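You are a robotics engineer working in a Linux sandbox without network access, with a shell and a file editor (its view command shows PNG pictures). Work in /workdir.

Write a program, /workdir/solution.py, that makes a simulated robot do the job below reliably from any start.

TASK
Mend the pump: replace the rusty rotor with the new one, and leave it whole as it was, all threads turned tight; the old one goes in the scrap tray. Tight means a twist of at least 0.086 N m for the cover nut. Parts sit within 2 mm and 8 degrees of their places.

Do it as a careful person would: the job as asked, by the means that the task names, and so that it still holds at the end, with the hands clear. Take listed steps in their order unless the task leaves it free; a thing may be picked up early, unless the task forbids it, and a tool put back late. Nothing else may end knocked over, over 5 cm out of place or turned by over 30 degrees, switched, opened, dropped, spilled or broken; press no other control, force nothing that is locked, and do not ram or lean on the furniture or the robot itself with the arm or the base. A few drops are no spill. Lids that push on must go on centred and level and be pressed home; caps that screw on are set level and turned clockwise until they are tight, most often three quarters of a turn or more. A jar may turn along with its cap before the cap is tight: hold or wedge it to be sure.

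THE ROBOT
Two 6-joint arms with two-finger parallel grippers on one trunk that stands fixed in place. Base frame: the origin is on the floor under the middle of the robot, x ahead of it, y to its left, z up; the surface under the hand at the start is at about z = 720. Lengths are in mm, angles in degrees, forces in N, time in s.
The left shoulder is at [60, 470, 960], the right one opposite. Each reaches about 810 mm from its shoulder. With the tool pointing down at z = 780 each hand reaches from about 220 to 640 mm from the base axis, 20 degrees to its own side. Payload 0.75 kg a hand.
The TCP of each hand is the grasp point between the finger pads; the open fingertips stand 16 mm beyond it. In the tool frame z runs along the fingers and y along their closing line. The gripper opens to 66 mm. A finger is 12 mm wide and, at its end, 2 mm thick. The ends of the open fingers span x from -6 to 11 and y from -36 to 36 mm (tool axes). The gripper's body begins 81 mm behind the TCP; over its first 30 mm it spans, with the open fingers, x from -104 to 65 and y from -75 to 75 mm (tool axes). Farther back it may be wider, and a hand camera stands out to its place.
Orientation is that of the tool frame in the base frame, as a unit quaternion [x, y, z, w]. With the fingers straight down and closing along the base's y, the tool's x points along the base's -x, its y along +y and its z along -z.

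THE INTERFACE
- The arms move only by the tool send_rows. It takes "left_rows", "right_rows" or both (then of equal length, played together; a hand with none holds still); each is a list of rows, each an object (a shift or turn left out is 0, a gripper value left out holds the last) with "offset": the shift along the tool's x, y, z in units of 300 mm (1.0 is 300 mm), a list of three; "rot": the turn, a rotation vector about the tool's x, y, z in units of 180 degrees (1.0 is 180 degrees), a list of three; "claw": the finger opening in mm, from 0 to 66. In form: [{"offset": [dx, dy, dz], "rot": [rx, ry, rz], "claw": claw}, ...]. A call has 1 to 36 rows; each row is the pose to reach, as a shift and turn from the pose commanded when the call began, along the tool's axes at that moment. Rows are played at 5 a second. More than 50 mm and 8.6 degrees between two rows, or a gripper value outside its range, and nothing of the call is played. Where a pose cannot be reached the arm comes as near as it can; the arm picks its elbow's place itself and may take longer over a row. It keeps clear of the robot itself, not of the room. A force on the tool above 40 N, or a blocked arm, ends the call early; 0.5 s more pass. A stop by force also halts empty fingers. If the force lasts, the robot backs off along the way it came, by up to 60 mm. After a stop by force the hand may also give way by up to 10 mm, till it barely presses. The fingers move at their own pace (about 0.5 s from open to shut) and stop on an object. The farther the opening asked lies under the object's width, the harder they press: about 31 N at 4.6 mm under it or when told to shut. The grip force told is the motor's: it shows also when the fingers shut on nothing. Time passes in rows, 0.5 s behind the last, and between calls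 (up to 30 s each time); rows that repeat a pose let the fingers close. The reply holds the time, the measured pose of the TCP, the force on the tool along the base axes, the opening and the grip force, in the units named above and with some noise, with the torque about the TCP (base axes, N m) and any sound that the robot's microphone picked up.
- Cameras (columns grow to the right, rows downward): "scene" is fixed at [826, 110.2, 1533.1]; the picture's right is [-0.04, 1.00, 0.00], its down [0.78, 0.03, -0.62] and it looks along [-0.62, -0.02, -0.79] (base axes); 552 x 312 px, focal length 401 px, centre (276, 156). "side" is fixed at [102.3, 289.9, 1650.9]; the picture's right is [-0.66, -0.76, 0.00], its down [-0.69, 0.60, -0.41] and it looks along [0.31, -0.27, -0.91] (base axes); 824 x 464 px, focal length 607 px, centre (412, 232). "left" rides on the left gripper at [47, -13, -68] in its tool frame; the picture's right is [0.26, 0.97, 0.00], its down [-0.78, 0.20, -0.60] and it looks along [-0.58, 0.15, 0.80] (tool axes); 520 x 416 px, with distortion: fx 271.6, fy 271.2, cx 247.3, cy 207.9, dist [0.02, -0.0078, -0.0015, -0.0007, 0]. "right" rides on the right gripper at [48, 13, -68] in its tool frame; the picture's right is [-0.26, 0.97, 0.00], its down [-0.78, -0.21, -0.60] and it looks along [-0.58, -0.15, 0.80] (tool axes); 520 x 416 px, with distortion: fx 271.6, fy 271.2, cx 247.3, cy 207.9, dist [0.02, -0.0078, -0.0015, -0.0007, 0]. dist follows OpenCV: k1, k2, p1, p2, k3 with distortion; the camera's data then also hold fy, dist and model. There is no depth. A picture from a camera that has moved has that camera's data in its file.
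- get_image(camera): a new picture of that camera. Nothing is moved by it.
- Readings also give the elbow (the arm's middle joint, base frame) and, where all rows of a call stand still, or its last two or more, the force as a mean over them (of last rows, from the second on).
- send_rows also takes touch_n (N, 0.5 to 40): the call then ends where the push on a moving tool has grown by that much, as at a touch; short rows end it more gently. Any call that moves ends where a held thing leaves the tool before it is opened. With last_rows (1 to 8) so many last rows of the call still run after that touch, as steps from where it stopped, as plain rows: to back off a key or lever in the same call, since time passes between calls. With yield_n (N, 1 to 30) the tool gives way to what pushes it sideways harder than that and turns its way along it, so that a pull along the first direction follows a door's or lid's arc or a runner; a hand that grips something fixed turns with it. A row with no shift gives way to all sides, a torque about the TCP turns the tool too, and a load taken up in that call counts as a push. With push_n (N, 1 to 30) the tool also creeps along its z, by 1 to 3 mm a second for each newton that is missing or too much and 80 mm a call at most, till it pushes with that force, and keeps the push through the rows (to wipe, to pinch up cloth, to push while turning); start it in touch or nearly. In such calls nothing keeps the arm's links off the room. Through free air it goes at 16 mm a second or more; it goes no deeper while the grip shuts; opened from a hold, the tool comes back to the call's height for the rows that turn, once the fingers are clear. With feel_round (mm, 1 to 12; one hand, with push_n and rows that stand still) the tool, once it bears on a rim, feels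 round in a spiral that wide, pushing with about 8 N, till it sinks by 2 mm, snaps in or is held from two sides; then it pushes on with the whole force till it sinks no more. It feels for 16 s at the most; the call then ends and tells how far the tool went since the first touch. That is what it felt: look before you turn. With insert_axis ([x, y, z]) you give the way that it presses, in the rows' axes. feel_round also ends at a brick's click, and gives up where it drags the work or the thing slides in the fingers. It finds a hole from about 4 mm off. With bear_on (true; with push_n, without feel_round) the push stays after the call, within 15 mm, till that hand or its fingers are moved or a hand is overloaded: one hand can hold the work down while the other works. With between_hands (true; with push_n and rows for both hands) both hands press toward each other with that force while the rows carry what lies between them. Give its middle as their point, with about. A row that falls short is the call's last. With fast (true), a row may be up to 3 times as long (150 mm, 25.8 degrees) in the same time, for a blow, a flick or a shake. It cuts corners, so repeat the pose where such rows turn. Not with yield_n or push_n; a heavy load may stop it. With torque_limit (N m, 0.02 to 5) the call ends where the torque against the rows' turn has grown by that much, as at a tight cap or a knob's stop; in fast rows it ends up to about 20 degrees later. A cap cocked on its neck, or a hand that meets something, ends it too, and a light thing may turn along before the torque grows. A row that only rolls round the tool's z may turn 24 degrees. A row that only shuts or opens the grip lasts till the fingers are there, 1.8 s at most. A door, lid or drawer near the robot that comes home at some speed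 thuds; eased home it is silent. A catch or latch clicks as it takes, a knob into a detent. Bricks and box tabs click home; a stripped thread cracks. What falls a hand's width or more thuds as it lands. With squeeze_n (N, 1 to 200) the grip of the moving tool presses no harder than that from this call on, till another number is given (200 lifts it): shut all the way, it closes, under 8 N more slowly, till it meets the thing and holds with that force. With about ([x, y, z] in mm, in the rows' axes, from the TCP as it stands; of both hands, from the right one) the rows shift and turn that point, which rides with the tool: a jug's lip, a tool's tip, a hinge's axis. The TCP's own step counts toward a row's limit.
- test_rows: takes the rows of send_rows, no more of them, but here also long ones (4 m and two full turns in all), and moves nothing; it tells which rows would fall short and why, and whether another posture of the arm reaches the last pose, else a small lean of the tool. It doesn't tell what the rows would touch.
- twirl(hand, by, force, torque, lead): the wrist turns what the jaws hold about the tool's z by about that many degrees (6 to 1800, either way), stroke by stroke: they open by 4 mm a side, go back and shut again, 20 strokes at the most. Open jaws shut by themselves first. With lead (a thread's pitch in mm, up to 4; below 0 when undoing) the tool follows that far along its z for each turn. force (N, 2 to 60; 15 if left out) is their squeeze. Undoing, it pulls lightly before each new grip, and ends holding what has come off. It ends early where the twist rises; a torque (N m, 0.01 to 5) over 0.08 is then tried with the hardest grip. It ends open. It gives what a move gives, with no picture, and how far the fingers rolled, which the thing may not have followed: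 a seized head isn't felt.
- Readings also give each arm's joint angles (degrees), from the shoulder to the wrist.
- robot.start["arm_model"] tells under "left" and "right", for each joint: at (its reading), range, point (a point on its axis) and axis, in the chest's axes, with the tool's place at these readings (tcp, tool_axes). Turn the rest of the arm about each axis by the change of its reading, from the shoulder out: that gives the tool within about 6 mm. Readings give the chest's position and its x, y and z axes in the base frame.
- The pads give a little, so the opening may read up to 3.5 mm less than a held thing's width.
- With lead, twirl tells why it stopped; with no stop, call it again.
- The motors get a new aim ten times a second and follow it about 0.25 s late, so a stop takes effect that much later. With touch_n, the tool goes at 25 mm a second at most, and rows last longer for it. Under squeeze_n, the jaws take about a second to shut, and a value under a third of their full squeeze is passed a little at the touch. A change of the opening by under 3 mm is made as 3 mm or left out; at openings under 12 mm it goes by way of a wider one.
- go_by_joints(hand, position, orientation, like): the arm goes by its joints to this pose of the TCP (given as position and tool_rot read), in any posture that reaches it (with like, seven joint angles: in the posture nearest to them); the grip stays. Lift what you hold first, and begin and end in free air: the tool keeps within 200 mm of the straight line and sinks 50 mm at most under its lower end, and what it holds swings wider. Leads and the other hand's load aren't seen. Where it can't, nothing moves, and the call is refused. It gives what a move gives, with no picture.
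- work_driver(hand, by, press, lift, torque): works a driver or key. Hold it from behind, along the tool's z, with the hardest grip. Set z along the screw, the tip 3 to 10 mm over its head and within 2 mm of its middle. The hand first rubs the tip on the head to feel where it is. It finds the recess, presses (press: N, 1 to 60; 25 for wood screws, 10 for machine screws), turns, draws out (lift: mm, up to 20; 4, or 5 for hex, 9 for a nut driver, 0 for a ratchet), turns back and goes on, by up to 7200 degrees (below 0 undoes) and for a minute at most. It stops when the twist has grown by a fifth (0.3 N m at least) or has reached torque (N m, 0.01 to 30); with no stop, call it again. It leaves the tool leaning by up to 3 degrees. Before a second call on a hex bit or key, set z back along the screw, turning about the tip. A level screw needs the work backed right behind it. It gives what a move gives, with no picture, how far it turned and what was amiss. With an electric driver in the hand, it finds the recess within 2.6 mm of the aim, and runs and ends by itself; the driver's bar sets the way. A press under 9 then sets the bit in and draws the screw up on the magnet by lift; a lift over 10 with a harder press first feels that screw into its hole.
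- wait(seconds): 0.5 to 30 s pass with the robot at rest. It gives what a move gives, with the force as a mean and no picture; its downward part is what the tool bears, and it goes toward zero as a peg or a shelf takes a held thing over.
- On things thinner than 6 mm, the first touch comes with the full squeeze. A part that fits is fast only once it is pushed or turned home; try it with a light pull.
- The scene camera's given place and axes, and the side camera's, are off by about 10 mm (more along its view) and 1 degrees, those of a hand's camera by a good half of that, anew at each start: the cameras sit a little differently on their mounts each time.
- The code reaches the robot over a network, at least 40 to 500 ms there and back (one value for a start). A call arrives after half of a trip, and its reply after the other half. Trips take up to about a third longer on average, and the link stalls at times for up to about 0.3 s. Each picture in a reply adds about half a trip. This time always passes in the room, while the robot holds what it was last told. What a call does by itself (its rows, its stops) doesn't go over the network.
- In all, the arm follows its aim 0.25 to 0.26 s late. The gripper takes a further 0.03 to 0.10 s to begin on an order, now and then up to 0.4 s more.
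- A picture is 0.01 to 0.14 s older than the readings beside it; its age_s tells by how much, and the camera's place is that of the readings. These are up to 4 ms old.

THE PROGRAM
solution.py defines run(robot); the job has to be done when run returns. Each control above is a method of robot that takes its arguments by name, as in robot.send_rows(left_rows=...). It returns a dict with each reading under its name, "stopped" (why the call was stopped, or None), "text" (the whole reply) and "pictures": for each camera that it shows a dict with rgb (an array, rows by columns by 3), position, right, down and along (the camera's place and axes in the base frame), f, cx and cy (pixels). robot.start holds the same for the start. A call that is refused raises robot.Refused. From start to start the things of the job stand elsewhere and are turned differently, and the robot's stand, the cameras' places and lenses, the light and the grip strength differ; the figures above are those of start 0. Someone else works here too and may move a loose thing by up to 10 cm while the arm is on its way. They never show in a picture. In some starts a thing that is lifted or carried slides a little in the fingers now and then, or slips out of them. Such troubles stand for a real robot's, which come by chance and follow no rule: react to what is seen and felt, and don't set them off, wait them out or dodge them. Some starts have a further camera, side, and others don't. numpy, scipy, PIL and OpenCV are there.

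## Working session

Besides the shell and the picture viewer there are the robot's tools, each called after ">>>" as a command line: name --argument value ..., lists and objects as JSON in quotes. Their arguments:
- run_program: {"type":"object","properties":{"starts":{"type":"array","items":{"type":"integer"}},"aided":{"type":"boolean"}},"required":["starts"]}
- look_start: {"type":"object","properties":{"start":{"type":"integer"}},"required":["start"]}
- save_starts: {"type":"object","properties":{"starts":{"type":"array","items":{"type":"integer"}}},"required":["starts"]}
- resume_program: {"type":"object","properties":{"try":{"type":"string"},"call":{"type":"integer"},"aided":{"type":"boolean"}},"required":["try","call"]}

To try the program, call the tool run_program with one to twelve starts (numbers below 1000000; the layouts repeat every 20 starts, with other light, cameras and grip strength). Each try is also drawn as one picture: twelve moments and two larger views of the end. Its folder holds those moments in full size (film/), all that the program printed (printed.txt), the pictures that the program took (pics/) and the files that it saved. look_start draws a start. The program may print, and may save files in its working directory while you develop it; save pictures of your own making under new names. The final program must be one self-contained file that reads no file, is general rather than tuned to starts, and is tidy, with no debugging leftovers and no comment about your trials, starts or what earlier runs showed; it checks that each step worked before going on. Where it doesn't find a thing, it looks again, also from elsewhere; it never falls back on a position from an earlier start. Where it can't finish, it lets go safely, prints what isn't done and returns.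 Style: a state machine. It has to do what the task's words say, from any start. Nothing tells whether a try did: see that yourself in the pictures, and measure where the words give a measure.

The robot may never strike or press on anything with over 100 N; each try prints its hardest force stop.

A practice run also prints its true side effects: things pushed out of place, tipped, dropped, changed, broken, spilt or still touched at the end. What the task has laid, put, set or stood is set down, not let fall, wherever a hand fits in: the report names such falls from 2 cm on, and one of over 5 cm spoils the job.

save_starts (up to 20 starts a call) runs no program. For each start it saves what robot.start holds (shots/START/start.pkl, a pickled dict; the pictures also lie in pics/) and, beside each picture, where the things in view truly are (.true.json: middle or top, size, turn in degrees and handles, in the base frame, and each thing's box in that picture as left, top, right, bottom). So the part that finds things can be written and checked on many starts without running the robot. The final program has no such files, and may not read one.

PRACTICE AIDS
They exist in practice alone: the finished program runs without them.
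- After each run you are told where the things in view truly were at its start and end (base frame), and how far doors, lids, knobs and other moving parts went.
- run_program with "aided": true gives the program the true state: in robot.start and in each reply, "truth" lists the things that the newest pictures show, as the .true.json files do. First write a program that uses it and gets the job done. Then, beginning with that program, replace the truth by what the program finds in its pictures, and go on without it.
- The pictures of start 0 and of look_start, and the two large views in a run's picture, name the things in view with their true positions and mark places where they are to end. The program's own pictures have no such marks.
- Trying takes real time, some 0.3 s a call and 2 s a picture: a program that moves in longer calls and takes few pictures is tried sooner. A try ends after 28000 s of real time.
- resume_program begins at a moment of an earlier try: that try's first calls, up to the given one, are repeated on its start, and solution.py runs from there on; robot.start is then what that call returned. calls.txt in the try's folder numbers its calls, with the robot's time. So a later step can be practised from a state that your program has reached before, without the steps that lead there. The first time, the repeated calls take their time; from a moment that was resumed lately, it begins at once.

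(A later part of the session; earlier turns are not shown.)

```bash
cd /workdir && cat src/a_geom.py src/c_arm.py
```

```text
"""Replace the rusty rotor of the oil pump with the new one.

Lengths are in mm and angles in degrees. Unless said otherwise, places are given in the bench
frame: its origin is on the table under the pump's shaft, y runs through the two studs, z is up.
A pose is a 4 x 4 matrix.
"""
import copy
import functools
from collections import Counter
from contextlib import suppress

import cv2
import numpy as np
from scipy.spatial.transform import Rotation

# ---------------------------------------------------------------- geometry

UP = np.array([0.0, 0.0, 1.0])
DOWN = np.diag([-1.0, 1.0, -1.0])


class Trouble(Exception):
    """A step didn't work."""


def unit(v):
    return v / np.maximum(np.linalg.norm(v, axis=-1, keepdims=True), 1e-9)


def norm(v):
    return float(np.linalg.norm(v))


def turn(vector):
    """The rotation matrix of a rotation vector."""
    return cv2.Rodrigues(np.radians(np.array(vector, float)))[0]


def turn_vector(matrix):
    return Rotation.from_matrix(matrix).as_rotvec(degrees=True)


def turn_y(angle):
    return turn([0, angle, 0])


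def turn_z(angle):
    return turn([0, 0, angle])


def turn_onto(a, b):
    """The shortest rotation that takes direction a to direction b."""
    axis = np.cross(a, b)
    return turn(unit(axis) * np.degrees(np.arctan2(norm(axis), a @ b)))


def wrap(angle, period=360.0):
    return (angle + period / 2) % period - period / 2


def pose(place=(0, 0, 0), rotation=np.eye(3)):
    result = np.eye(4)
    result[:3, :3], result[:3, 3] = rotation, place
    return result


def inverse(a):
    return pose(-a[:3, :3].T @ a[:3, 3], a[:3, :3].T)


def apply(a, points):
    return np.asarray(points, float) @ a[:3, :3].T + a[:3, 3]


def apply_each(poses, points):
    return points @ poses[:, :3, :3].transpose(0, 2, 1) + poses[:, None, :3, 3]


def nudged(a, change):
    """The pose shifted by change[:3] and turned about its own origin by change[3:]."""
    return pose(a[:3, 3] + change[:3], turn(change[3:6]) @ a[:3, :3])


def difference(a, b):
    """The change that nudges b into a."""
    return np.r_[a[:3, 3] - b[:3, 3], turn_vector(a[:3, :3] @ b[:3, :3].T)]


def raised(a, height):
    return pose([0, 0, height]) @ a


def turned(a, angle):
    """The pose turned about its own z."""
    return a @ pose(rotation=turn_z(angle))


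def heading(v):
    return float(np.degrees(np.arctan2(v[1], v[0])))


def yaw_of(a):
    return heading(a[:3, 0])


def tilt_of(a):
    return float(np.degrees(np.arccos(np.clip(a[2, 2], -1, 1))))


def circle(radius, centre=(0, 0), corners=32):
    angles = np.arange(corners) * 2 * np.pi / corners
    return np.c_[np.cos(angles), np.sin(angles)] * radius + centre


def rectangle(half_x, half_y, centre=(0, 0)):
    return np.array([(-1, -1), (1, -1), (1, 1), (-1, 1)]) * [float(half_x), half_y] + centre


def hull(points):
    return points[cv2.convexHull(points.astype(np.float32), returnPoints=False)[:, 0]]


def grid(xs, ys, zs):
    return np.stack(np.meshgrid(xs, ys, zs, indexing="ij"), -1).reshape(-1, 3).astype(float)


# ---------------------------------------------------------------- an arm with its hand camera

UPPER_ARM = np.array([59.55, 0.0, 300.0])
FOREARM = 300.0
HAND = 199.7
JOINT_LOW = np.array([-170, -100, 22, -170, -100, -172])
JOINT_HIGH = np.array([170, 69, 175, 170, 124, 172])
BEARING = np.array([0, 1, 0.5, 0, 0, 0])


class Arm:
    """Moves one hand in the bench frame, though its joints are soft, sticky and misread.

    The calibration holds six joint offsets, a shift of the arm's foot, and the shift and turn of
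    the camera on its mount. Every sight of the pump or the fingers refines it.
    """

    def __init__(self, robot, name):
        self.robot, self.name = robot, name
        self.sign = -1 if name == "left" else 1
        start = robot.start
        self.shoulder = np.add(start["arm_model"][name]["point"][1], np.round(start["chest position"]))
        self._read(start)
        self.command, self.command_known = self._forward(self.joints), False
        self.mount = inverse(self.command) @ View(start["pictures"][name]).camera
        self.held, self.grip = None, None
        self.set_bench(pose())

    def set_bench(self, bench):
        """Work in this frame from now on, with a fresh calibration."""
        self.base = inverse(bench)
        self.calibration = np.zeros(15)
        self.doubt = spread([4, 0.7, 1, 3, 3, 4], [30, 30, 10], [8] * 3, [0.7] * 3)

    # Kinematics and readings

    def _forward(self, joints):
        axes = turn_z(self.sign * joints[0]) @ turn_y(joints[1])
        place = self.shoulder + axes @ UPPER_ARM
        axes = axes @ turn_y(joints[2])
        place = place + axes[:, 2] * FOREARM
        axes = axes @ turn_z(self.sign * joints[3]) @ turn_y(joints[4]) @ turn_z(self.sign * joints[5])
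        return pose(place + axes[:, 2] * HAND, axes)

    def _backward(self, tool):
        """The joint angles for a pose, or for each of a stack of poses."""
        x, y, z = (tool[..., :3, 3] - HAND * tool[..., :3, 2] - self.shoulder).T
        upper, crank = norm(UPPER_ARM), np.arctan2(UPPER_ARM[0], UPPER_ARM[2])
        bend = np.arccos(np.clip((x * x + y * y + z * z - upper ** 2 - FOREARM ** 2) / (2 * upper * FOREARM), -1, 1))
        lean = np.arctan2(np.hypot(x, y), z) - np.arctan2(FOREARM * np.sin(bend), upper + FOREARM * np.cos(bend))
        swing = np.arctan2(y, x)
        forearm = Rotation.from_euler("ZY", np.array([swing, lean + bend]).T)
        rest = (forearm.inv().as_matrix() @ tool[..., :3, :3]).T
        return np.degrees([self.sign * swing, lean - crank, bend + crank,
                           self.sign * np.arctan2(rest[2, 1], rest[2, 0]), np.arccos(np.clip(rest[2, 2], -1, 1)),
                           self.sign * np.arctan2(rest[1, 2], -rest[0, 2])]).T

    def _slopes(self, joints):
        here = self._forward(joints)
        return np.array([difference(self._forward(joints + step), here) for step in np.eye(6) * 1e-3]).T * 1e3

    def _read(self, reply):
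        """Take in a reply; the tool's pose sharpens the coarsely rounded joint angles."""
        self.reply = {key: value for key, value in reply.items() if key != "pictures"}
        joints = np.delete(reply[self.name + "_joint angles"], 2)
        tool = pose(reply[self.name + "_position"], Rotation.from_quat(reply[self.name + "_tool_rot"]).as_matrix())
        slopes = self._slopes(joints)
        error = difference(tool, self._forward(joints))
        self.joints = joints + np.linalg.solve(slopes.T @ slopes + 4 * np.eye(6), slopes.T @ error)
        self.opening = reply[self.name + "_width"]
        self.pull, self.twist = -reply[self.name + "_contact_force"][2], reply[self.name + "_torque"][2]

    def _tool(self, calibration):
        return pose(calibration[6:9]) @ self.base @ self._forward(self.joints + calibration[:6])

    def _lens(self, calibration):
        return nudged(self.mount, calibration[9:])

    @property
    def tool(self):
        """Where the tool truly is."""
        return self._tool(self.calibration)

    def joints_for(self, goal):
        return wrap(self._backward(inverse(pose(self.calibration[6:9]) @ self.base) @ goal) - self.calibration[:6])

    def reaches(self, goal, spare=0.0):
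        joints = self.joints_for(goal)
        return np.all((joints > JOINT_LOW + spare) & (joints < JOINT_HIGH - spare * (np.arange(6) == 5)), axis=-1)

    def within_reach(self, goal):
        """The pose drawn toward the shoulder, and off the wrist's stop, as far as needed."""
        inward = unit((apply(self.base, self.shoulder) - goal[:3, 3]) * [1, 1, 0])
        for _ in range(100):
            if self.joints_for(goal)[2] < JOINT_LOW[2] + 8:
                goal = pose(5 * inward) @ goal
        excess = self.joints_for(goal)[5] - np.clip(self.joints_for(goal)[5], JOINT_LOW[5] + 1, JOINT_HIGH[5] - 1)
        return turned(goal, -self.sign * excess)

    def roll_left(self, way, tool=None):
        """How far the wrist can roll on, counter-clockwise for way 1 and clockwise for -1."""
        return JOINT_HIGH[5] + way * self.sign * (self.joints if tool is None else self.joints_for(tool))[5]

    def upright(self, place, yaw=0.0):
        """The tool pointing down at a place, turned by yaw from the robot's forward direction."""
        return pose(place, turn_z(yaw + yaw_of(self.base)) @ DOWN)

    # Motion

    def _friction(self, joints):
        """How far each joint sags from its command, and half the band in which it sticks."""
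        tool = self._forward(joints)
        sag = 0.00285 * norm((tool[:3, 3] - self.shoulder)[:2])
        return np.array([0, sag, 0.42, 0, 0, 0]), np.array([0.1, 0.42 + sag / 2, 0.33, 0.1, 0.1, 0.15])

    def _play(self, changes, opening=None, **options):
        """Shift and turn the command in its own axes, row by row; tells whether all rows ran."""
        rows = [{"offset": (row[:3] / 300).tolist(), "rot": (row[3:] / 180).tolist()} for row in changes]
        if opening is not None:
            rows[0]["claw"] = float(np.clip(opening, 0, 66))
        self._read(self.robot.send_rows(**{self.name + "_rows": rows}, **options))
        self.command = self.command @ nudged(pose(), changes[-1])
        ran = not self.reply["stopped"] and "out of reach" not in self.reply["text"]
        if not ran:
            self.command = self._forward(self.joints - 0.75 * self._friction(self.joints)[0])
            self.command_known = False
        if self.held and self.opening < self.held.width - 3:
            part = self.release()
            part.lost, part.seated = True, False
            raise Trouble(f"the {part.name} slipped out of the fingers")
        return ran

    def _send(self, path, **options):
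        """Command the poses of these joint angles in turn."""
        back = inverse(self.command)
        return self._play([difference(back @ self._forward(joints), pose()) for joints in path], **options)

    def _aim(self, joints, course):
        """The command under which the arm, moving on this course, has these joint angles."""
        sag, band = self._friction(joints)
        return joints - sag + band * np.clip(course / 0.15, -1, 1)

    def roll(self, angle, pace=20.0, **options):
        """Turn the wrist alone, counter-clockwise as seen from behind the hand."""
        angles = np.r_[np.linspace(0, angle, int(abs(angle) / pace) + 2)[1:], angle]
        return self._play(np.outer(angles, [0, 0, 0, 0, 0, -1]), **options)

    def anchor(self):
        """In free air, replace a command that a stop has left unknown by a known one."""
        if self.command_known:
            return
        joints = self._aim(self.joints, 0)
        command = self._forward(joints)
        with suppress(self.robot.Refused):
            self._read(self.robot.go_by_joints(
                hand=self.name, position=command[:3, 3].tolist(), like=np.insert(joints, 2, 0).tolist(),
                orientation=Rotation.from_matrix(command[:3, :3]).as_quat().tolist()))
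            self.command, self.command_known = command, not self.reply["stopped"]

    def move(self, goal, pace=20.0, opening=None):
        """Go straight to a pose, to within a few millimetres, by pace mm a row."""
        if not self.reaches(goal):
            raise Trouble(f"the {self.name} hand can't reach that far")
        twist = self.sign * (self.joints[5] - self.joints_for(goal)[5])
        going = abs(twist) < 100 or self.roll(twist - 40 * np.sign(twist))
        start = self.tool
        change = difference(goal, start)
        count = int(max(norm(change[:3]) / pace, norm(change[3:]) / 6)) + 1
        path = np.array([self.joints_for(nudged(start, change * share)) for share in np.linspace(0, 1, count + 1)])
        aims = [self._aim(joints, course * count) for joints, course in zip(path[1:], np.diff(path, axis=0))]
        for first in range(0, count, 35):
            piece = aims[first:first + 35]
            going = going and self._send(piece + piece[-1:], opening=opening)
        if not going:
            raise Trouble(f"the {self.name} hand was stopped on its way")

    def correct(self, goal, press=0.0):
        """One feedback step toward a near pose, stepping over each joint's sticking band.

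        With press, shoulder and elbow don't steer but bear down by that many degrees more.
        """
        weights = np.array([3, 3, 0 if press else 3, 1.5, 1.5, 4])
        slopes = self._slopes(self.joints) * weights[:, None] * (BEARING * press == 0)
        error = difference(self._forward(self.joints_for(goal)), self._forward(self.joints))
        step = np.linalg.solve(slopes.T @ slopes + 2 * np.eye(6), slopes.T @ (error * weights))
        sag, band = self._friction(self.joints)
        command = self._backward(self.command)
        slack = np.maximum(band - np.sign(step) * (command + sag - self.joints), 0)
        command += slack * np.clip(step / [0.04, 0.15, 0.15, 0.15, 0.1, 0.2], -1, 1) ** 3 + press * BEARING
        shares = np.r_[np.linspace(0, 1, int(abs(error[2]) / 2) + 2)[1:], 1]
        if not self._send(command + 0.85 * np.outer(shares, step)):
            raise Trouble(f"the {self.name} hand was stopped")

    def settle(self, goal, across=0.5, height=1.5, tries=10):
        """Correct until the tool rests at the goal; tells whether it does."""
        for attempt in range(tries):
            error, leeway = difference(goal, self.tool), 1 + max(attempt - 3, 0) / 6
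            if max(norm(error[:2]) / across, abs(error[2]) / height, norm(error[3:]) / 1.2) < leeway:
                return True
            self.correct(goal)
        return False

    def lift(self, height, pull, step=7.0):
        """Creep straight up, pulling with at most so many newtons; tells whether the hand got there."""
        start = self.tool
        for _ in range(int(2 * height / step) + 8):
            risen = self.tool[2, 3] - start[2, 3]
            if risen > height or self.pull > pull:
                break
            self.correct(raised(start, risen + step))
        return risen > height

    def lower(self, goal, step=3.0, across=0.7):
        """Creep straight down to the goal; tells whether something bore the hand before that."""
        stuck = 0
        for _ in range(50):
            error = difference(goal, self.tool)
            if error[2] > -0.7 or stuck >= 3:
                break
            drop = min(step if norm(error[:2]) < across else 1.5, -error[2])
            self.correct(raised(goal, -error[2] - drop), 0.25 * bool(stuck))
            sunk = goal[2, 3] - self.tool[2, 3] - error[2]
            if sunk < 1.3 and self.pull < -9:
                stuck += 2
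            else:
                stuck = stuck + 1 if sunk < 0.4 and (stuck or self.pressing() > 0) else 0
        return stuck >= 3

    def wiggle(self, radius, twist):
        """Circle once with the fingertips, twisting to and fro, under the push that the hand has."""
        command, phases = self._backward(self.command), np.arange(12) * np.pi / 6
        slopes = np.linalg.pinv(self._slopes(self.joints) * (BEARING == 0))
        changes = np.zeros((14, 6))
        changes[:12, :2], changes[:12, 5] = circle(radius, corners=12), twist * np.sin(2 * phases)
        self._send(command + changes @ slopes.T)

    def pressing(self):
        """By how many degrees the shoulder's command bears down beyond its sticking band."""
        return self._backward(self.command)[1] - self._aim(self.joints, 1)[1]

    def relax(self, push=0.0):
        """Centre each joint in its sticking band; a push of 1 or -1 just about sinks or lifts the hand."""
        self._send([self._aim(self.joints, 0) + push * self._friction(self.joints)[1] * (BEARING > 0)])

    def jaws(self, opening):
        self._play(np.zeros((3, 6)), opening)

    def release(self):
        """Count the held part as left where it is now, and give it."""
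        part, self.held = self.held, None
        part.pose = self.tool @ self.grip
        return part

    # Sight

    def _place_camera(self, view):
        view.tool, view.lens = self.tool, self._lens(self.calibration)
        view.camera = view.tool @ view.lens

    def look(self):
        view = View(self.robot.get_image(camera=self.name)["pictures"][self.name])
        self._place_camera(view)
        view.maps["free"] = view.beside(finger_bulk(self.opening), 2, view.lens)
        return view

    def sight_fingers(self):
        """Find the camera's place on the hand from the fingers at three openings."""
        shots = []
        for opening in (20, 42, 66):
            self.jaws(opening)
            view = View(self.robot.get_image(camera=self.name)["pictures"][self.name])
            shots.append((view, fingers(self.opening, colour="dark"), self._lens))
        shifts = grid(np.arange(-18, 19, 1.5), np.arange(-18, 19, 1.5), np.arange(-28, 29, 4)) @ self.mount[:3, :3].T
        contrast = 0
        for view, solids, _ in shots:
            dark = cv2.GaussianBlur((view.maps["value"] < 90).astype(np.float32), (0, 0), 2)
            for _, points, outward, _ in visible_edges(view, solids, self.mount):
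                for side in (-1, 1):
                    probes = (points + 2 * side * outward)[::4] - shifts[:, None]
                    contrast = contrast - side * view.sample(dark, view.project(probes, self.mount)).sum(1)
        guess = np.r_[self.calibration[:9], shifts[np.argmax(contrast)], 0, 0, 0]
        fit = Fit(shots, self.calibration, self.doubt, (10, 6, 3, 2), guess)
        if fit.score > 0.6:
            self.calibration, self.doubt = fit.values, fit.covariance
        return fit.score > 0.6

    def sight_pump(self, view, solids, search=0):
        """Refine the calibration on the pump, sought up to search mm from where it should be."""
        shots = [(view, solids, lambda values: self._tool(values) @ self._lens(values))]
        doubt = self.doubt + spread([0, 0.02, 0.03, 0.08, 0.08, 0.1], [0.25] * 3, [0] * 6)
        fits = [Fit(shots, self.calibration, doubt, (8, 4, 2, 2))]
        steps = np.arange(-search, search + 1, 2.5)
        shifts = grid(steps, steps, [0])
        for roll in np.arange(-search, search + 1, 30) / 5 if search else ():
            guess = self.calibration + roll * np.eye(15)[5]
            view.camera = shots[0][2](guess)
            guess[6:9] -= shifts[pump_likeness(view, shifted_poses(shifts)).argmax()]
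            fits.append(Fit(shots, self.calibration, doubt, (16, 12, 8, 8, 5, 3, 2, 2), guess))
        fit = max(fits, key=lambda fit: fit.hits * fit.score)
        found = fit.score > 0.5 and fit.hits > 50
        if found:
            self.calibration, self.doubt = fit.values, fit.covariance
        self._place_camera(view)
        return found
```

```bash
cd /workdir && cat src/d_plan.py; cat dev.py build.py ev.sh lg.sh off.py
```

```text
# ---------------------------------------------------------------- the things and the room on the bench

CELL = 3.0
TABLE = grid(np.arange(-300, 330, CELL), np.arange(-420, 420, CELL), [0]).reshape(-1, int(840 / CELL), 3)
ROBOT_BODY = Solid(rectangle(190, 600), 700, 845, step=500)


class Thing:
    """A loose thing: its shape, the poses in which it rests on a level surface, and where it is.

    It looks the same after a turn by period. Each fall is a tilt and a roll in which it may lie.
    """

    def __init__(self, name, solids, period, falls=(), bulk=None):
        self.name, self.solids, self.bulk, self.period = name, solids, bulk or solids, period
        self.pose, self.lost, self.seated, self.seat = pose(), True, False, None
        self.corners = np.vstack([solid.corners for solid in solids])
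        self.rests = [pose()] + [self.lying(tilt, roll) for tilt, roll in falls]

    def lying(self, tilt, roll):
        rotation = turn_y(tilt) @ turn_z(roll)
        corners = self.corners @ rotation.T
        return pose(-np.r_[corners[:, :2].mean(0), corners[:, 2].min()], rotation)

    def turned_rests(self, rests):
        """The rests in all their headings, finely enough for a search."""
        result = []
        for rest in rests:
            radius = np.linalg.norm(apply(rest, self.corners)[:, :2], axis=1).max()
            period = self.period if abs(rest[2, 2]) > 0.99 else 360
            count = int(np.ceil(period / max(300 / radius, 10)))
            result += [pose(rotation=turn_z(period * k / count)) @ rest for k in range(count)]
        return result

    def middle(self):
        return apply(self.pose, self.corners).mean(0)

    def on_pump(self):
        x, y, z = apply(self.pose, self.corners).T
        return bool(np.any((np.abs(x) < 42) & (np.abs(y) < 64) & (z > 45)))


class Part(Thing):
    """A part of the pump, with its seat there and the ways to grasp it.

    The fingertips go down to grip_height on it, with its axis pad mm from the tool's, and read width.
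    In and out of its seat it goes only in grasps that are tilted by no more than lean.
    """

    def __init__(self, name, solids, period, falls, seat, *, grip_height, pad, width, yaw_step, tilts, lean):
        super().__init__(name, solids, period, falls)
        self.pose, self.lost, self.seated, self.seat, self.tight = seat, False, True, seat, False
        self.grip_height, self.width = grip_height, width
        angles = grid(tilts, range(0, 360, yaw_step), [0])[:, :2]
        self.straight = np.abs(angles[:, 0]) <= lean
        self.grasps = np.array([
            pose((grip_height + 5 * np.abs(turn_y(tilt)[2]).sum()) * UP, turn_z(yaw) @ turn_y(tilt) @ DOWN)
            @ pose([-pad, 0, 5 - FINGER_END]) for tilt, yaw in angles])

    def overhang(self, tool):
        """How far the part stands above the fingertips."""
        tips = np.vstack([finger.corners for finger in fingers(self.width)])
        return apply(self.pose, self.corners)[:, 2].max() - apply(tool, tips)[:, 2].min()


def make_parts():
    """The two nuts, the cover, the rusty rotor and the new one."""
    nuts = [Part("nut", NUT, 60, [(102, 30), (180, 0)], pose([*stud, COVER_TOP]),
                 grip_height=4, pad=0.8, width=12.2, yaw_step=60, tilts=range(-40, 41, 10), lean=0)
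            for stud in STUDS[::-1]]
    cover = Part("cover", COVER, 180, [], pose(BODY_TOP * UP),
                 grip_height=11, pad=2.3, width=27.3, yaw_step=15, tilts=range(-40, 41, 10), lean=20)
    old, new = (Part(name, solids, 90, [(101, 45)], pose(ROTOR_FOOT * UP),
                     grip_height=36, pad=2.3, width=13.2, yaw_step=15, tilts=range(-120, 121, 10), lean=30)
                for name, solids in (("rusty rotor", rotor("rust", "outline")), ("new rotor", rotor("any", "all"))))
    new.lost, new.seated = True, False
    return nuts, cover, old, new


@functools.lru_cache(None)
def hand_points(opening):
    """Points on the fingers, the gripper's body, its camera and the wrist, in the tool frame."""
    rings = [finger.corners for length in (8, 16, 28, 40, 55) for finger in fingers(opening, length)]
    plates = ((-22, 22, 76, -81), (-42, 65, 32, -81), (38, 72, 30, -58), (-104, -50, 24, -98))
    body = [grid(np.linspace(x0, x1, (x1 - x0) // 12 + 2), np.linspace(-y, y, y // 6 + 2), [z]) for x0, x1, y, z in plates]
    wrist = grid([-104, -45, 0, 65], [-35, 0, 35], [-140]), grid([-45, 45], [-45, 45], [-200])
    return np.unique(np.vstack([*rings, *finger_bulk(opening)[2:], *body, *wrist]), axis=0)


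def cells(points):
    """The indices of the table's cells under points."""
    index = np.round((points[..., :2] - TABLE[0, 0, :2]) / CELL).astype(int)
    return tuple(np.moveaxis(np.clip(index, 0, np.array(TABLE.shape[:2]) - 1), -1, 0))


def depth_within(mask):
    return cv2.distanceTransform(mask.astype(np.uint8), cv2.DIST_L2, 5) * CELL


def tops_of(solids):
    """How high the solids stand on each cell of the table."""
    tops = np.zeros(TABLE.shape[:2], np.float32)
    for solid in sorted(solids, key=lambda solid: solid.corners[:, 2].max()):
        outline = cv2.convexHull(np.array(cells(solid.corners)[::-1], np.int32).T)
        cv2.fillConvexPoly(tops, outline, float(solid.corners[:, 2].max()))
    return tops


class TableMap:
    """Which cells are bare table: an even grey in the nearest views, in one stretch with the pump."""

    def __init__(self):
        self.votes = np.zeros((2, *TABLE.shape[:2]))
        self.bare = None

    def update(self, views, solids):
        self.votes *= 0.25
        for view in views:
            pixels, free = view.project(TABLE), view.beside([solid.corners for solid in solids], 3)
            weight = view.shows(pixels) * view.sample(free, pixels) / np.square(TABLE - view.camera[:3, 3]).sum(2)
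            self.votes += [weight * view.sample(view.plainness(), pixels), weight]
        plain = self.votes[0] / (self.votes[1] + 1e-30)
        from_known = depth_within(tops_of(solids) == 0)
        plain[from_known < 13] = 1
        labels = cv2.connectedComponents((depth_within(plain > 0.7) > 21).astype(np.uint8))[1]
        from_stretch = depth_within(labels != labels[cells(np.zeros(3))])
        self.bare = (np.minimum(from_stretch, from_known) < 33) & (cv2.medianBlur(np.float32(plain), 5) > 0.4)


class Room:
    """How high things stand on the table; what is neither bare nor known is taken for a steep heap."""

    def __init__(self, bare, solids):
        tops, unknown = tops_of(solids), ~bare
        self.heights = np.where(unknown & (tops == 0), np.minimum(22 + 1.2 * depth_within(unknown), 240), tops)
        self.widened = [cv2.dilate(self.heights, np.ones((size, size))) for size in (1, 5, 9)]

    def clearance(self, points, widen=0):
        return (points[..., 2] - self.widened[widen][cells(points)]).min(-1)

    def strain(self, arm, tools, opening):
        """How ill each pose suits an arm, by lean, stretch and nearness to things; infinite if it can't be."""
        able = arm.reaches(tools, 6) & arm.reaches(raised(tools, 70), 3) & (tools[:, 2, 2] < -0.3)
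        joints, points = arm.joints_for(tools)[able], apply_each(tools[able], hand_points(opening))
        under = cells(points)
        touching = np.array([(points[..., 2] - heights[under]).min(1) < 1 for heights in self.widened])
        costs = np.full(len(tools), np.inf)
        costs[able] = (np.where(touching[0], np.inf, 3 * touching[1] + touching[2]) + self.heights[under].max(1) / 150
                       + 6 * np.arccos(np.minimum(-tools[able, 2, 2], 1)) + np.maximum(52 - joints[:, 2], 0) ** 2 / 100
                       + np.maximum(25 - joints[:, 4], 0) / 3 + np.abs(joints[:, 5]) / 400)
        return costs

    def free_spots(self, part, rests, level=0.0, near=(0, 0)):
        """Poses in which a part has room on the surface at this level, each with a cost."""
        room, places = depth_within(self.heights == level), TABLE[::3, ::3].reshape(-1, 3) + level * UP
        spots = []
        for rest in (pose(rotation=turn_z(yaw)) @ rest for rest in rests for yaw in range(0, 360, 45)):
            rim = hull(apply(rest, part.corners)[:, :2])
            gaps = room[cells(places[:, None, :2] + np.r_[rim, rim[::3] / 2])].min(1)
            costs = 40 / np.clip(gaps, 10, 45) + np.linalg.norm(places[:, :2] - near, axis=1) / 100
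            costs += np.where(gaps < 10, np.inf, np.maximum(places[:, 0] - 80, 0) / 40)
            for _ in range(12):
                best = costs.argmin()
                if np.isfinite(costs[best]):
                    spots.append((pose(places[best]) @ rest, costs[best]))
                costs[np.linalg.norm(places - places[best], axis=1) < (20 if level else 45)] = np.inf
        return spots

    def route(self, arms, part, goals, into_seat):
        """The first leg of the easiest way to bring a part to one of the goals, each a pose with a cost.

        Gives the arm, the grasp, where the leg ends, and whether that is a goal or a stop on the table.
        """
        def strains(place):
            return np.hstack([self.strain(arm, place @ part.grasps, part.width + 14) for arm in arms])

        ways = [(arm, grasp) for arm in arms for grasp in part.grasps]
        leaning = np.where(np.tile(part.straight, len(arms)), 0, np.inf)
        picks = strains(part.pose) + (leaning if part.seated else 0)
        costs = np.array([strains(goal) + cost + (leaning if into_seat else 0) for goal, cost in goals])
        for stops in range(3):
            if not goals:
                break
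            if np.isfinite(picks + costs).any():
                goal, way = np.unravel_index(np.argmin(picks + costs), costs.shape)
                return (*ways[way], goals[goal][0], stops == 0)
            if stops == 0:
                goals = self.free_spots(part, part.rests[:2])
                halts = np.array([strains(goal) + cost / 2 for goal, cost in goals]).reshape(-1, len(ways))
            costs = halts + (halts + costs.min(0)).min(1, keepdims=True)
        raise Trouble(f"no hand can move the {part.name} from where it is")



# ================= development wrapper =================
import pickle as _pk, base64 as _b64, time as _time, traceback as _tb, re as _re
np.set_printoptions(precision=2, suppress=True, linewidth=220)
class _D: quiet = False; n = 0; f = None; views = []; t = 0; truth = None; depth = 0; fits = []; known = {}
def log(*a):
    print(f"[{_D.n} {_D.t:.0f}s]" + " " * _D.depth, *[fmt(x) for x in a], file=_D.f, flush=True)
def fmt(x):
    if isinstance(x, np.ndarray) and x.shape == (4, 4):
        z = x[:3, 2] * (1 if x[2, 2] > 0 else -1)
        return f"<{x[0,3]:.1f} {x[1,3]:.1f} {x[2,3]:.1f} yaw {yaw_of(x) if x[2,2]>0 else wrap(yaw_of(x)+180):.0f} lean {np.degrees(np.arcsin(z[0])):.1f} {np.degrees(np.arcsin(z[1])):.1f}{'' if x[2,2]>0 else ' v'}>"
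    if isinstance(x, np.ndarray) and x.ndim > 1: return f"array{x.shape}"
    if isinstance(x, (float, np.floating)): return f"{x:.2f}"
    if isinstance(x, (list, tuple)): return "[" + " ".join(fmt(y) for y in x[:6]) + "]" if not (x and isinstance(x[0], Solid)) else "solids"
    if isinstance(x, View): return f"view{getattr(x,'n','')}"
    if hasattr(x, "name"): return x.name
    if isinstance(x, Fit): return f"Fit({x.hits} {x.score:.2f})"
    return str(x) if isinstance(x, (str, np.ndarray, int, bool, np.bool_, dict, type(None))) else type(x).__name__
class _Proxy:
    def __init__(s, robot): s.r = robot; s.start = robot.start; s.Refused = robot.Refused
    def __getattr__(s, name):
        f = getattr(s.r, name)
        def call(**k):
            try: r = f(**k)
            except s.Refused as e: log("REFUSED", name, str(e)); raise
            _D.n += 1; _D.t = r.get("t", _D.t)
            if name == "get_image":
                r["pictures"][k["camera"]]["n"] = _D.n
                if r.get("truth"):
                    _D.truth = r["truth"]; o = _D.origin; _D.known.update({t['name']: t for t in r['truth']})
                    line = "; ".join(f"{t['name']} {np.array(t['centre'])-o} y{t['yaw']} t{t['tilt']}" for t in r["truth"] if t["name"] in ("rotor", "rusty rotor", "pump cover", "cover nut") or "ring" in t["name"] or "outer" in t["name"])
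                    new = [p for p in line.split("; ") if p not in getattr(_D, "last", "")]
                    if new: log("   TRUTH", "; ".join(new))
                    _D.last = line
            else:
                h = k.get("hand") or ("left" if "left_rows" in k else "right")
                ex = [l for l in r["text"].split("\n") if not l.startswith(("t:", "left_", "right_", "chest", "left joints", "right joints", "stops so far"))]
                if h + "_position" in r: log("   .", name, h, {a: b for a, b in k.items() if not a.endswith("rows") and a not in ("hand", "position", "orientation", "like")} or "", str(r[h + "_position"]), "F", str(r[h + "_contact_force"]), "T", str(r[h + "_torque"]), "w", r[h + "_width"], r[h + "_grasp_force"])
                if ex: log("   SAYS", " | ".join(ex))
            return r
        return call
def _trace(owner, name, extra=None):
    f = getattr(owner, name) if owner else globals()[name]
    def g(*a, **k):
        _D.depth += 1
        try: r = f(*a, **k)
        except Trouble as e: _D.depth -= 1; log(name, *a, "TROUBLE", str(e)); raise
        _D.depth -= 1
        log(name, *a, *[f"{p}={fmt(q)}" for p, q in k.items()], "->", r if not isinstance(r, str) or len(r) < 60 else "", *(extra(*a) if extra else [])); return r
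    g.__name__ = name
    if owner: setattr(owner, name, g)
    else: globals()[name] = g
_vi = View.__init__
def _view_init(s, picture):
    _vi(s, picture); s.n = picture.get("n", 0); s.rec = dict(n=s.n, pic={k: v for k, v in picture.items() if k != "rgb"}, png=cv2.imencode(".png", picture["rgb"])[1], d=s.__dict__); _D.views.append(s.rec)
    for old in _D.views[:-12]: _pack(old)
def _pack(rec):
    if "d" in rec:
        d = rec.pop("d"); rec.update({k: d[k] for k in ("camera", "tool", "lens", "opening") if k in d}); rec["free"] = np.packbits(d["maps"]["free"] > 0.5)
View.__init__ = _view_init
_fi = Fit.__init__
def _fit_init(s, shots, prior, cov, reaches, guess=None):
    _fi(s, shots, prior, cov, reaches, guess)
    if len(prior) > 6: log("   fit", [v for v, _, _ in shots], s.hits, s.score, "" if len(prior) < 15 or len(shots) > 1 else difference(shots[0][2](s.values) @ pose([0, 0, 95]), shots[0][2](prior) @ pose([0, 0, 95])))
    if not _D.quiet: _draw(s)
def _draw(s):
    for view, camera_of, X, px, nn in s.matches: view.rec.setdefault("fits", []).append((view.project(X, camera_of(s.values)).astype(np.float32), px.astype(np.float32), s.score))
Fit.__init__ = _fit_init
for _n in ("move", "correct", "settle", "lower", "relax", "roll", "lift", "wiggle"):
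    if hasattr(Arm, _n): _trace(Arm, _n, lambda s, *a: ["at", s.tool, "press", s.pressing()])
_pl = Arm._play
_D.moves = []
def _play(s, changes, opening=None, **o):
    before = s.joints.copy(); r = _pl(s, changes, opening, **o)
    _D.moves.append(dict(n=_D.n, arm=s.name, before=before, q=s.joints.copy(), cmd=s._backward(s.command), known=s.command_known, J=s._slopes(s.joints), F=s.reply[s.name + "_contact_force"], T=s.reply[s.name + "_torque"], held=s.held.name if s.held else None, w=s.opening, rows=len(changes)))
    return r
Arm._play = _play
_fp = fit_pose
def fit_pose(views, solids, place, *a, **k):
    f = _fp(views, solids, place, *a, **k)
    if not _D.quiet: log("   posefit", views, f.hits, f.score, f.pose, f.values)
    return f
for _n in [n for n in list(globals()) if n.startswith(("find_", "best_"))]: _trace(None, _n)
for _c in (Mechanic, Job):
  for _n, _f in list(vars(_c).items()):
    if callable(_f) and not _n.startswith("_") and _n not in ("run", "step", "scenery", "room", "look", "check_grip", "wound_up", "in_tray", "strays", "work_left", "spots_for", "tray_spots", "best_fit"): _trace(_c, _n)
_trace(Room, "route")
_bf = Mechanic.best_fit
def _best_fit(s, thing, views, guesses, *a, **k):
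    _D.quiet = True; f = _bf(s, thing, views, guesses, *a, **k); _D.quiet = False
    if len(views) < 2 or f.score > 0.5: _draw(f)
    log("   posefit", views[-1:], f.hits, f.score, f.pose, thing.name, f.values); return f
Mechanic.best_fit = _best_fit
_tu = TableMap.update
def _update(s, views, solids):
    _tu(s, views, solids); f = s.votes[0] / (s.votes[1] + 1e-30); t = tops_of(solids)
    cv2.imwrite(f"map_{_D.n:04d}.png", np.dstack([np.minimum(t * 2.5 + 60 * (t > 0), 255), 200 * s.bare * (t == 0), 200 * f * ~s.bare + 40 * (s.votes[1] > 0)]).astype(np.uint8)[::-1, ::-1])
TableMap.update = _update
class _Pk(_pk.Pickler):
    def persistent_id(s, o):
        if isinstance(o, _Proxy): return ("robot",)
        if isinstance(o, type) and o.__name__ in globals() and globals()[o.__name__] is o and o is not Rotation: return ("class", o.__name__)
        if isinstance(o, View): return ("view", {k: v for k, v in o.__dict__.items() if k not in ("maps", "rec")}, o.rec["pic"], o.rec["png"], np.packbits(o.maps["free"] > 0.5))
class _Up(_pk.Unpickler):
    def persistent_load(s, i):
        if i[0] == "robot": return _D.robot
        if i[0] == "class": return globals()[i[1]]
        v = View(dict(i[2], rgb=cv2.imdecode(i[3], 1))); v.__dict__.update(i[1]); v.maps["free"] = np.unpackbits(i[4]).reshape(v.maps["free"].shape).astype(np.float32); return v
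def checkpoint(job, label):
    log("=== STATE", label)
    with open(f"state_{_D.n}.pkl", "wb") as f: _Pk(f).dump((job, _D.origin))
if hasattr(Job, "step"):
    _step = Job.step
    def _step2(s):
        if s.state == "recover": print(_D.n, s.trouble)
        checkpoint(s, fmt(s.state)); return _step(s)
    Job.step = _step2
def run(robot):
    import io
    _D.f = open("log.txt", "w"); _D.robot = proxy = _Proxy(robot); t0 = _time.time(); c0 = _time.process_time()
    _D.origin = next((np.array(t["centre"]) - [0, 0, 66] for t in robot.start.get("truth") or [] if t["name"] == "pump cover"), np.zeros(3))
    _D.known.update({t['name']: t for t in robot.start.get('truth') or []})
    try:
        if _RESUME:
            _D.n = _RESUME[0]; job, _D.origin = _Up(io.BytesIO(_b64.b64decode(_RESUME[1]))).load()
            fresh = make_parts(); fresh = [*fresh[1:], *fresh[0]]
            for a, b in zip(job.parts, fresh): a.__dict__.update({k: v for k, v in b.__dict__.items() if k not in ("pose", "lost", "seated", "tight") or k not in a.__dict__})
        else: job = Job(proxy)
        if "experiment" in globals(): experiment(job, proxy)
        else: job.run()
    except Exception: log("CRASH", _tb.format_exc()); print(_tb.format_exc()[-150:])
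    finally:
        log("END real", _time.time() - t0, "cpu", _time.process_time() - c0)
        for rec in _D.views: _pack(rec)
        _pk.dump(_D.views, open("views.pkl", "wb")); _pk.dump(_D.moves, open("moves.pkl", "wb"))
import sys,glob,base64,argparse
a=argparse.ArgumentParser(); a.add_argument('--final',action='store_true'); a.add_argument('--resume',nargs=2); a.add_argument('--exp'); a=a.parse_args()
s=''.join(open(f).read() for f in sorted(glob.glob('src/*.py')))
open('sol.py','w').write(s)
if not a.final:
    s+='\n_RESUME='+(repr((int(a.resume[1]),base64.b64encode(open(f'runs/{a.resume[0]}/state_{a.resume[1]}.pkl','rb').read()))) if a.resume else 'None')+'\n'+open('dev.py').read()
    if a.exp: s+=open(a.exp).read()
open('solution.py','w').write(s); exec(compile(s,'solution.py','exec'),{'__name__':'x'})
#!/bin/bash
# ev.sh RUN...: states and troubles
for r in "$@"; do echo "## $r: $(grep -E '=== STATE' runs/$r/log.txt | sed -E 's/^\[([0-9]+) .*STATE (.*)/\1:\2/' | grep -v check | tr '\n' ' ') $(tail -1 runs/$r/log.txt)"; grep -E "TROUBLE|REFUSED|CRASH| seek | find |SAYS.*(reach|body|force|block)" runs/$r/log.txt | awk '!/TROUBLE/ || $1!=p {print} /TROUBLE/{p=$1}' | sed -E -e 's/  +/ /g' -e 's/\[view[^]]*\]//g' | cut -c1-${W:-190}; done
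#!/bin/bash
# lg.sh RUN [from] [to] [extra grep -v pattern]: compact log
awk -v a=${2:-0} -v b=${3:-99999} '{n=substr($1,2)+0} /^\[/{p=(n>=a&&n<=b)} p' runs/$1/log.txt | grep -v -E "${4:-XXXX}" | sed -E -e 's/ lean -?0.0 -?0.0//g' -e 's/  +/ /g' -e 's/\[ /[/g' -e 's/send_rows //' -e 's/-> (None|True) //' -e 's/ Job//' | cut -c1-${W:-200}
"""offline access to checkpoints: from off import *; job=state(RUN,N)"""
import io,os
exec(open('solution.py').read())
class _R:
    start={}; Refused=RuntimeError
_D.f=open('/tmp/off.log','w'); _D.robot=_Proxy(_R())
def state(run,n):
    job,_D.origin=_Up(open(f'runs/{run}/state_{n}.pkl','rb')).load()
    fresh=make_parts(); fresh=[*fresh[1:],*fresh[0]]
    for a,b in zip(job.parts,fresh): a.__dict__.update({k:v for k,v in b.__dict__.items() if k not in("pose","lost","seated","tight")})
    job.tray.solids=TRAY; _tu(job.table,[],job.scenery()); return job
```

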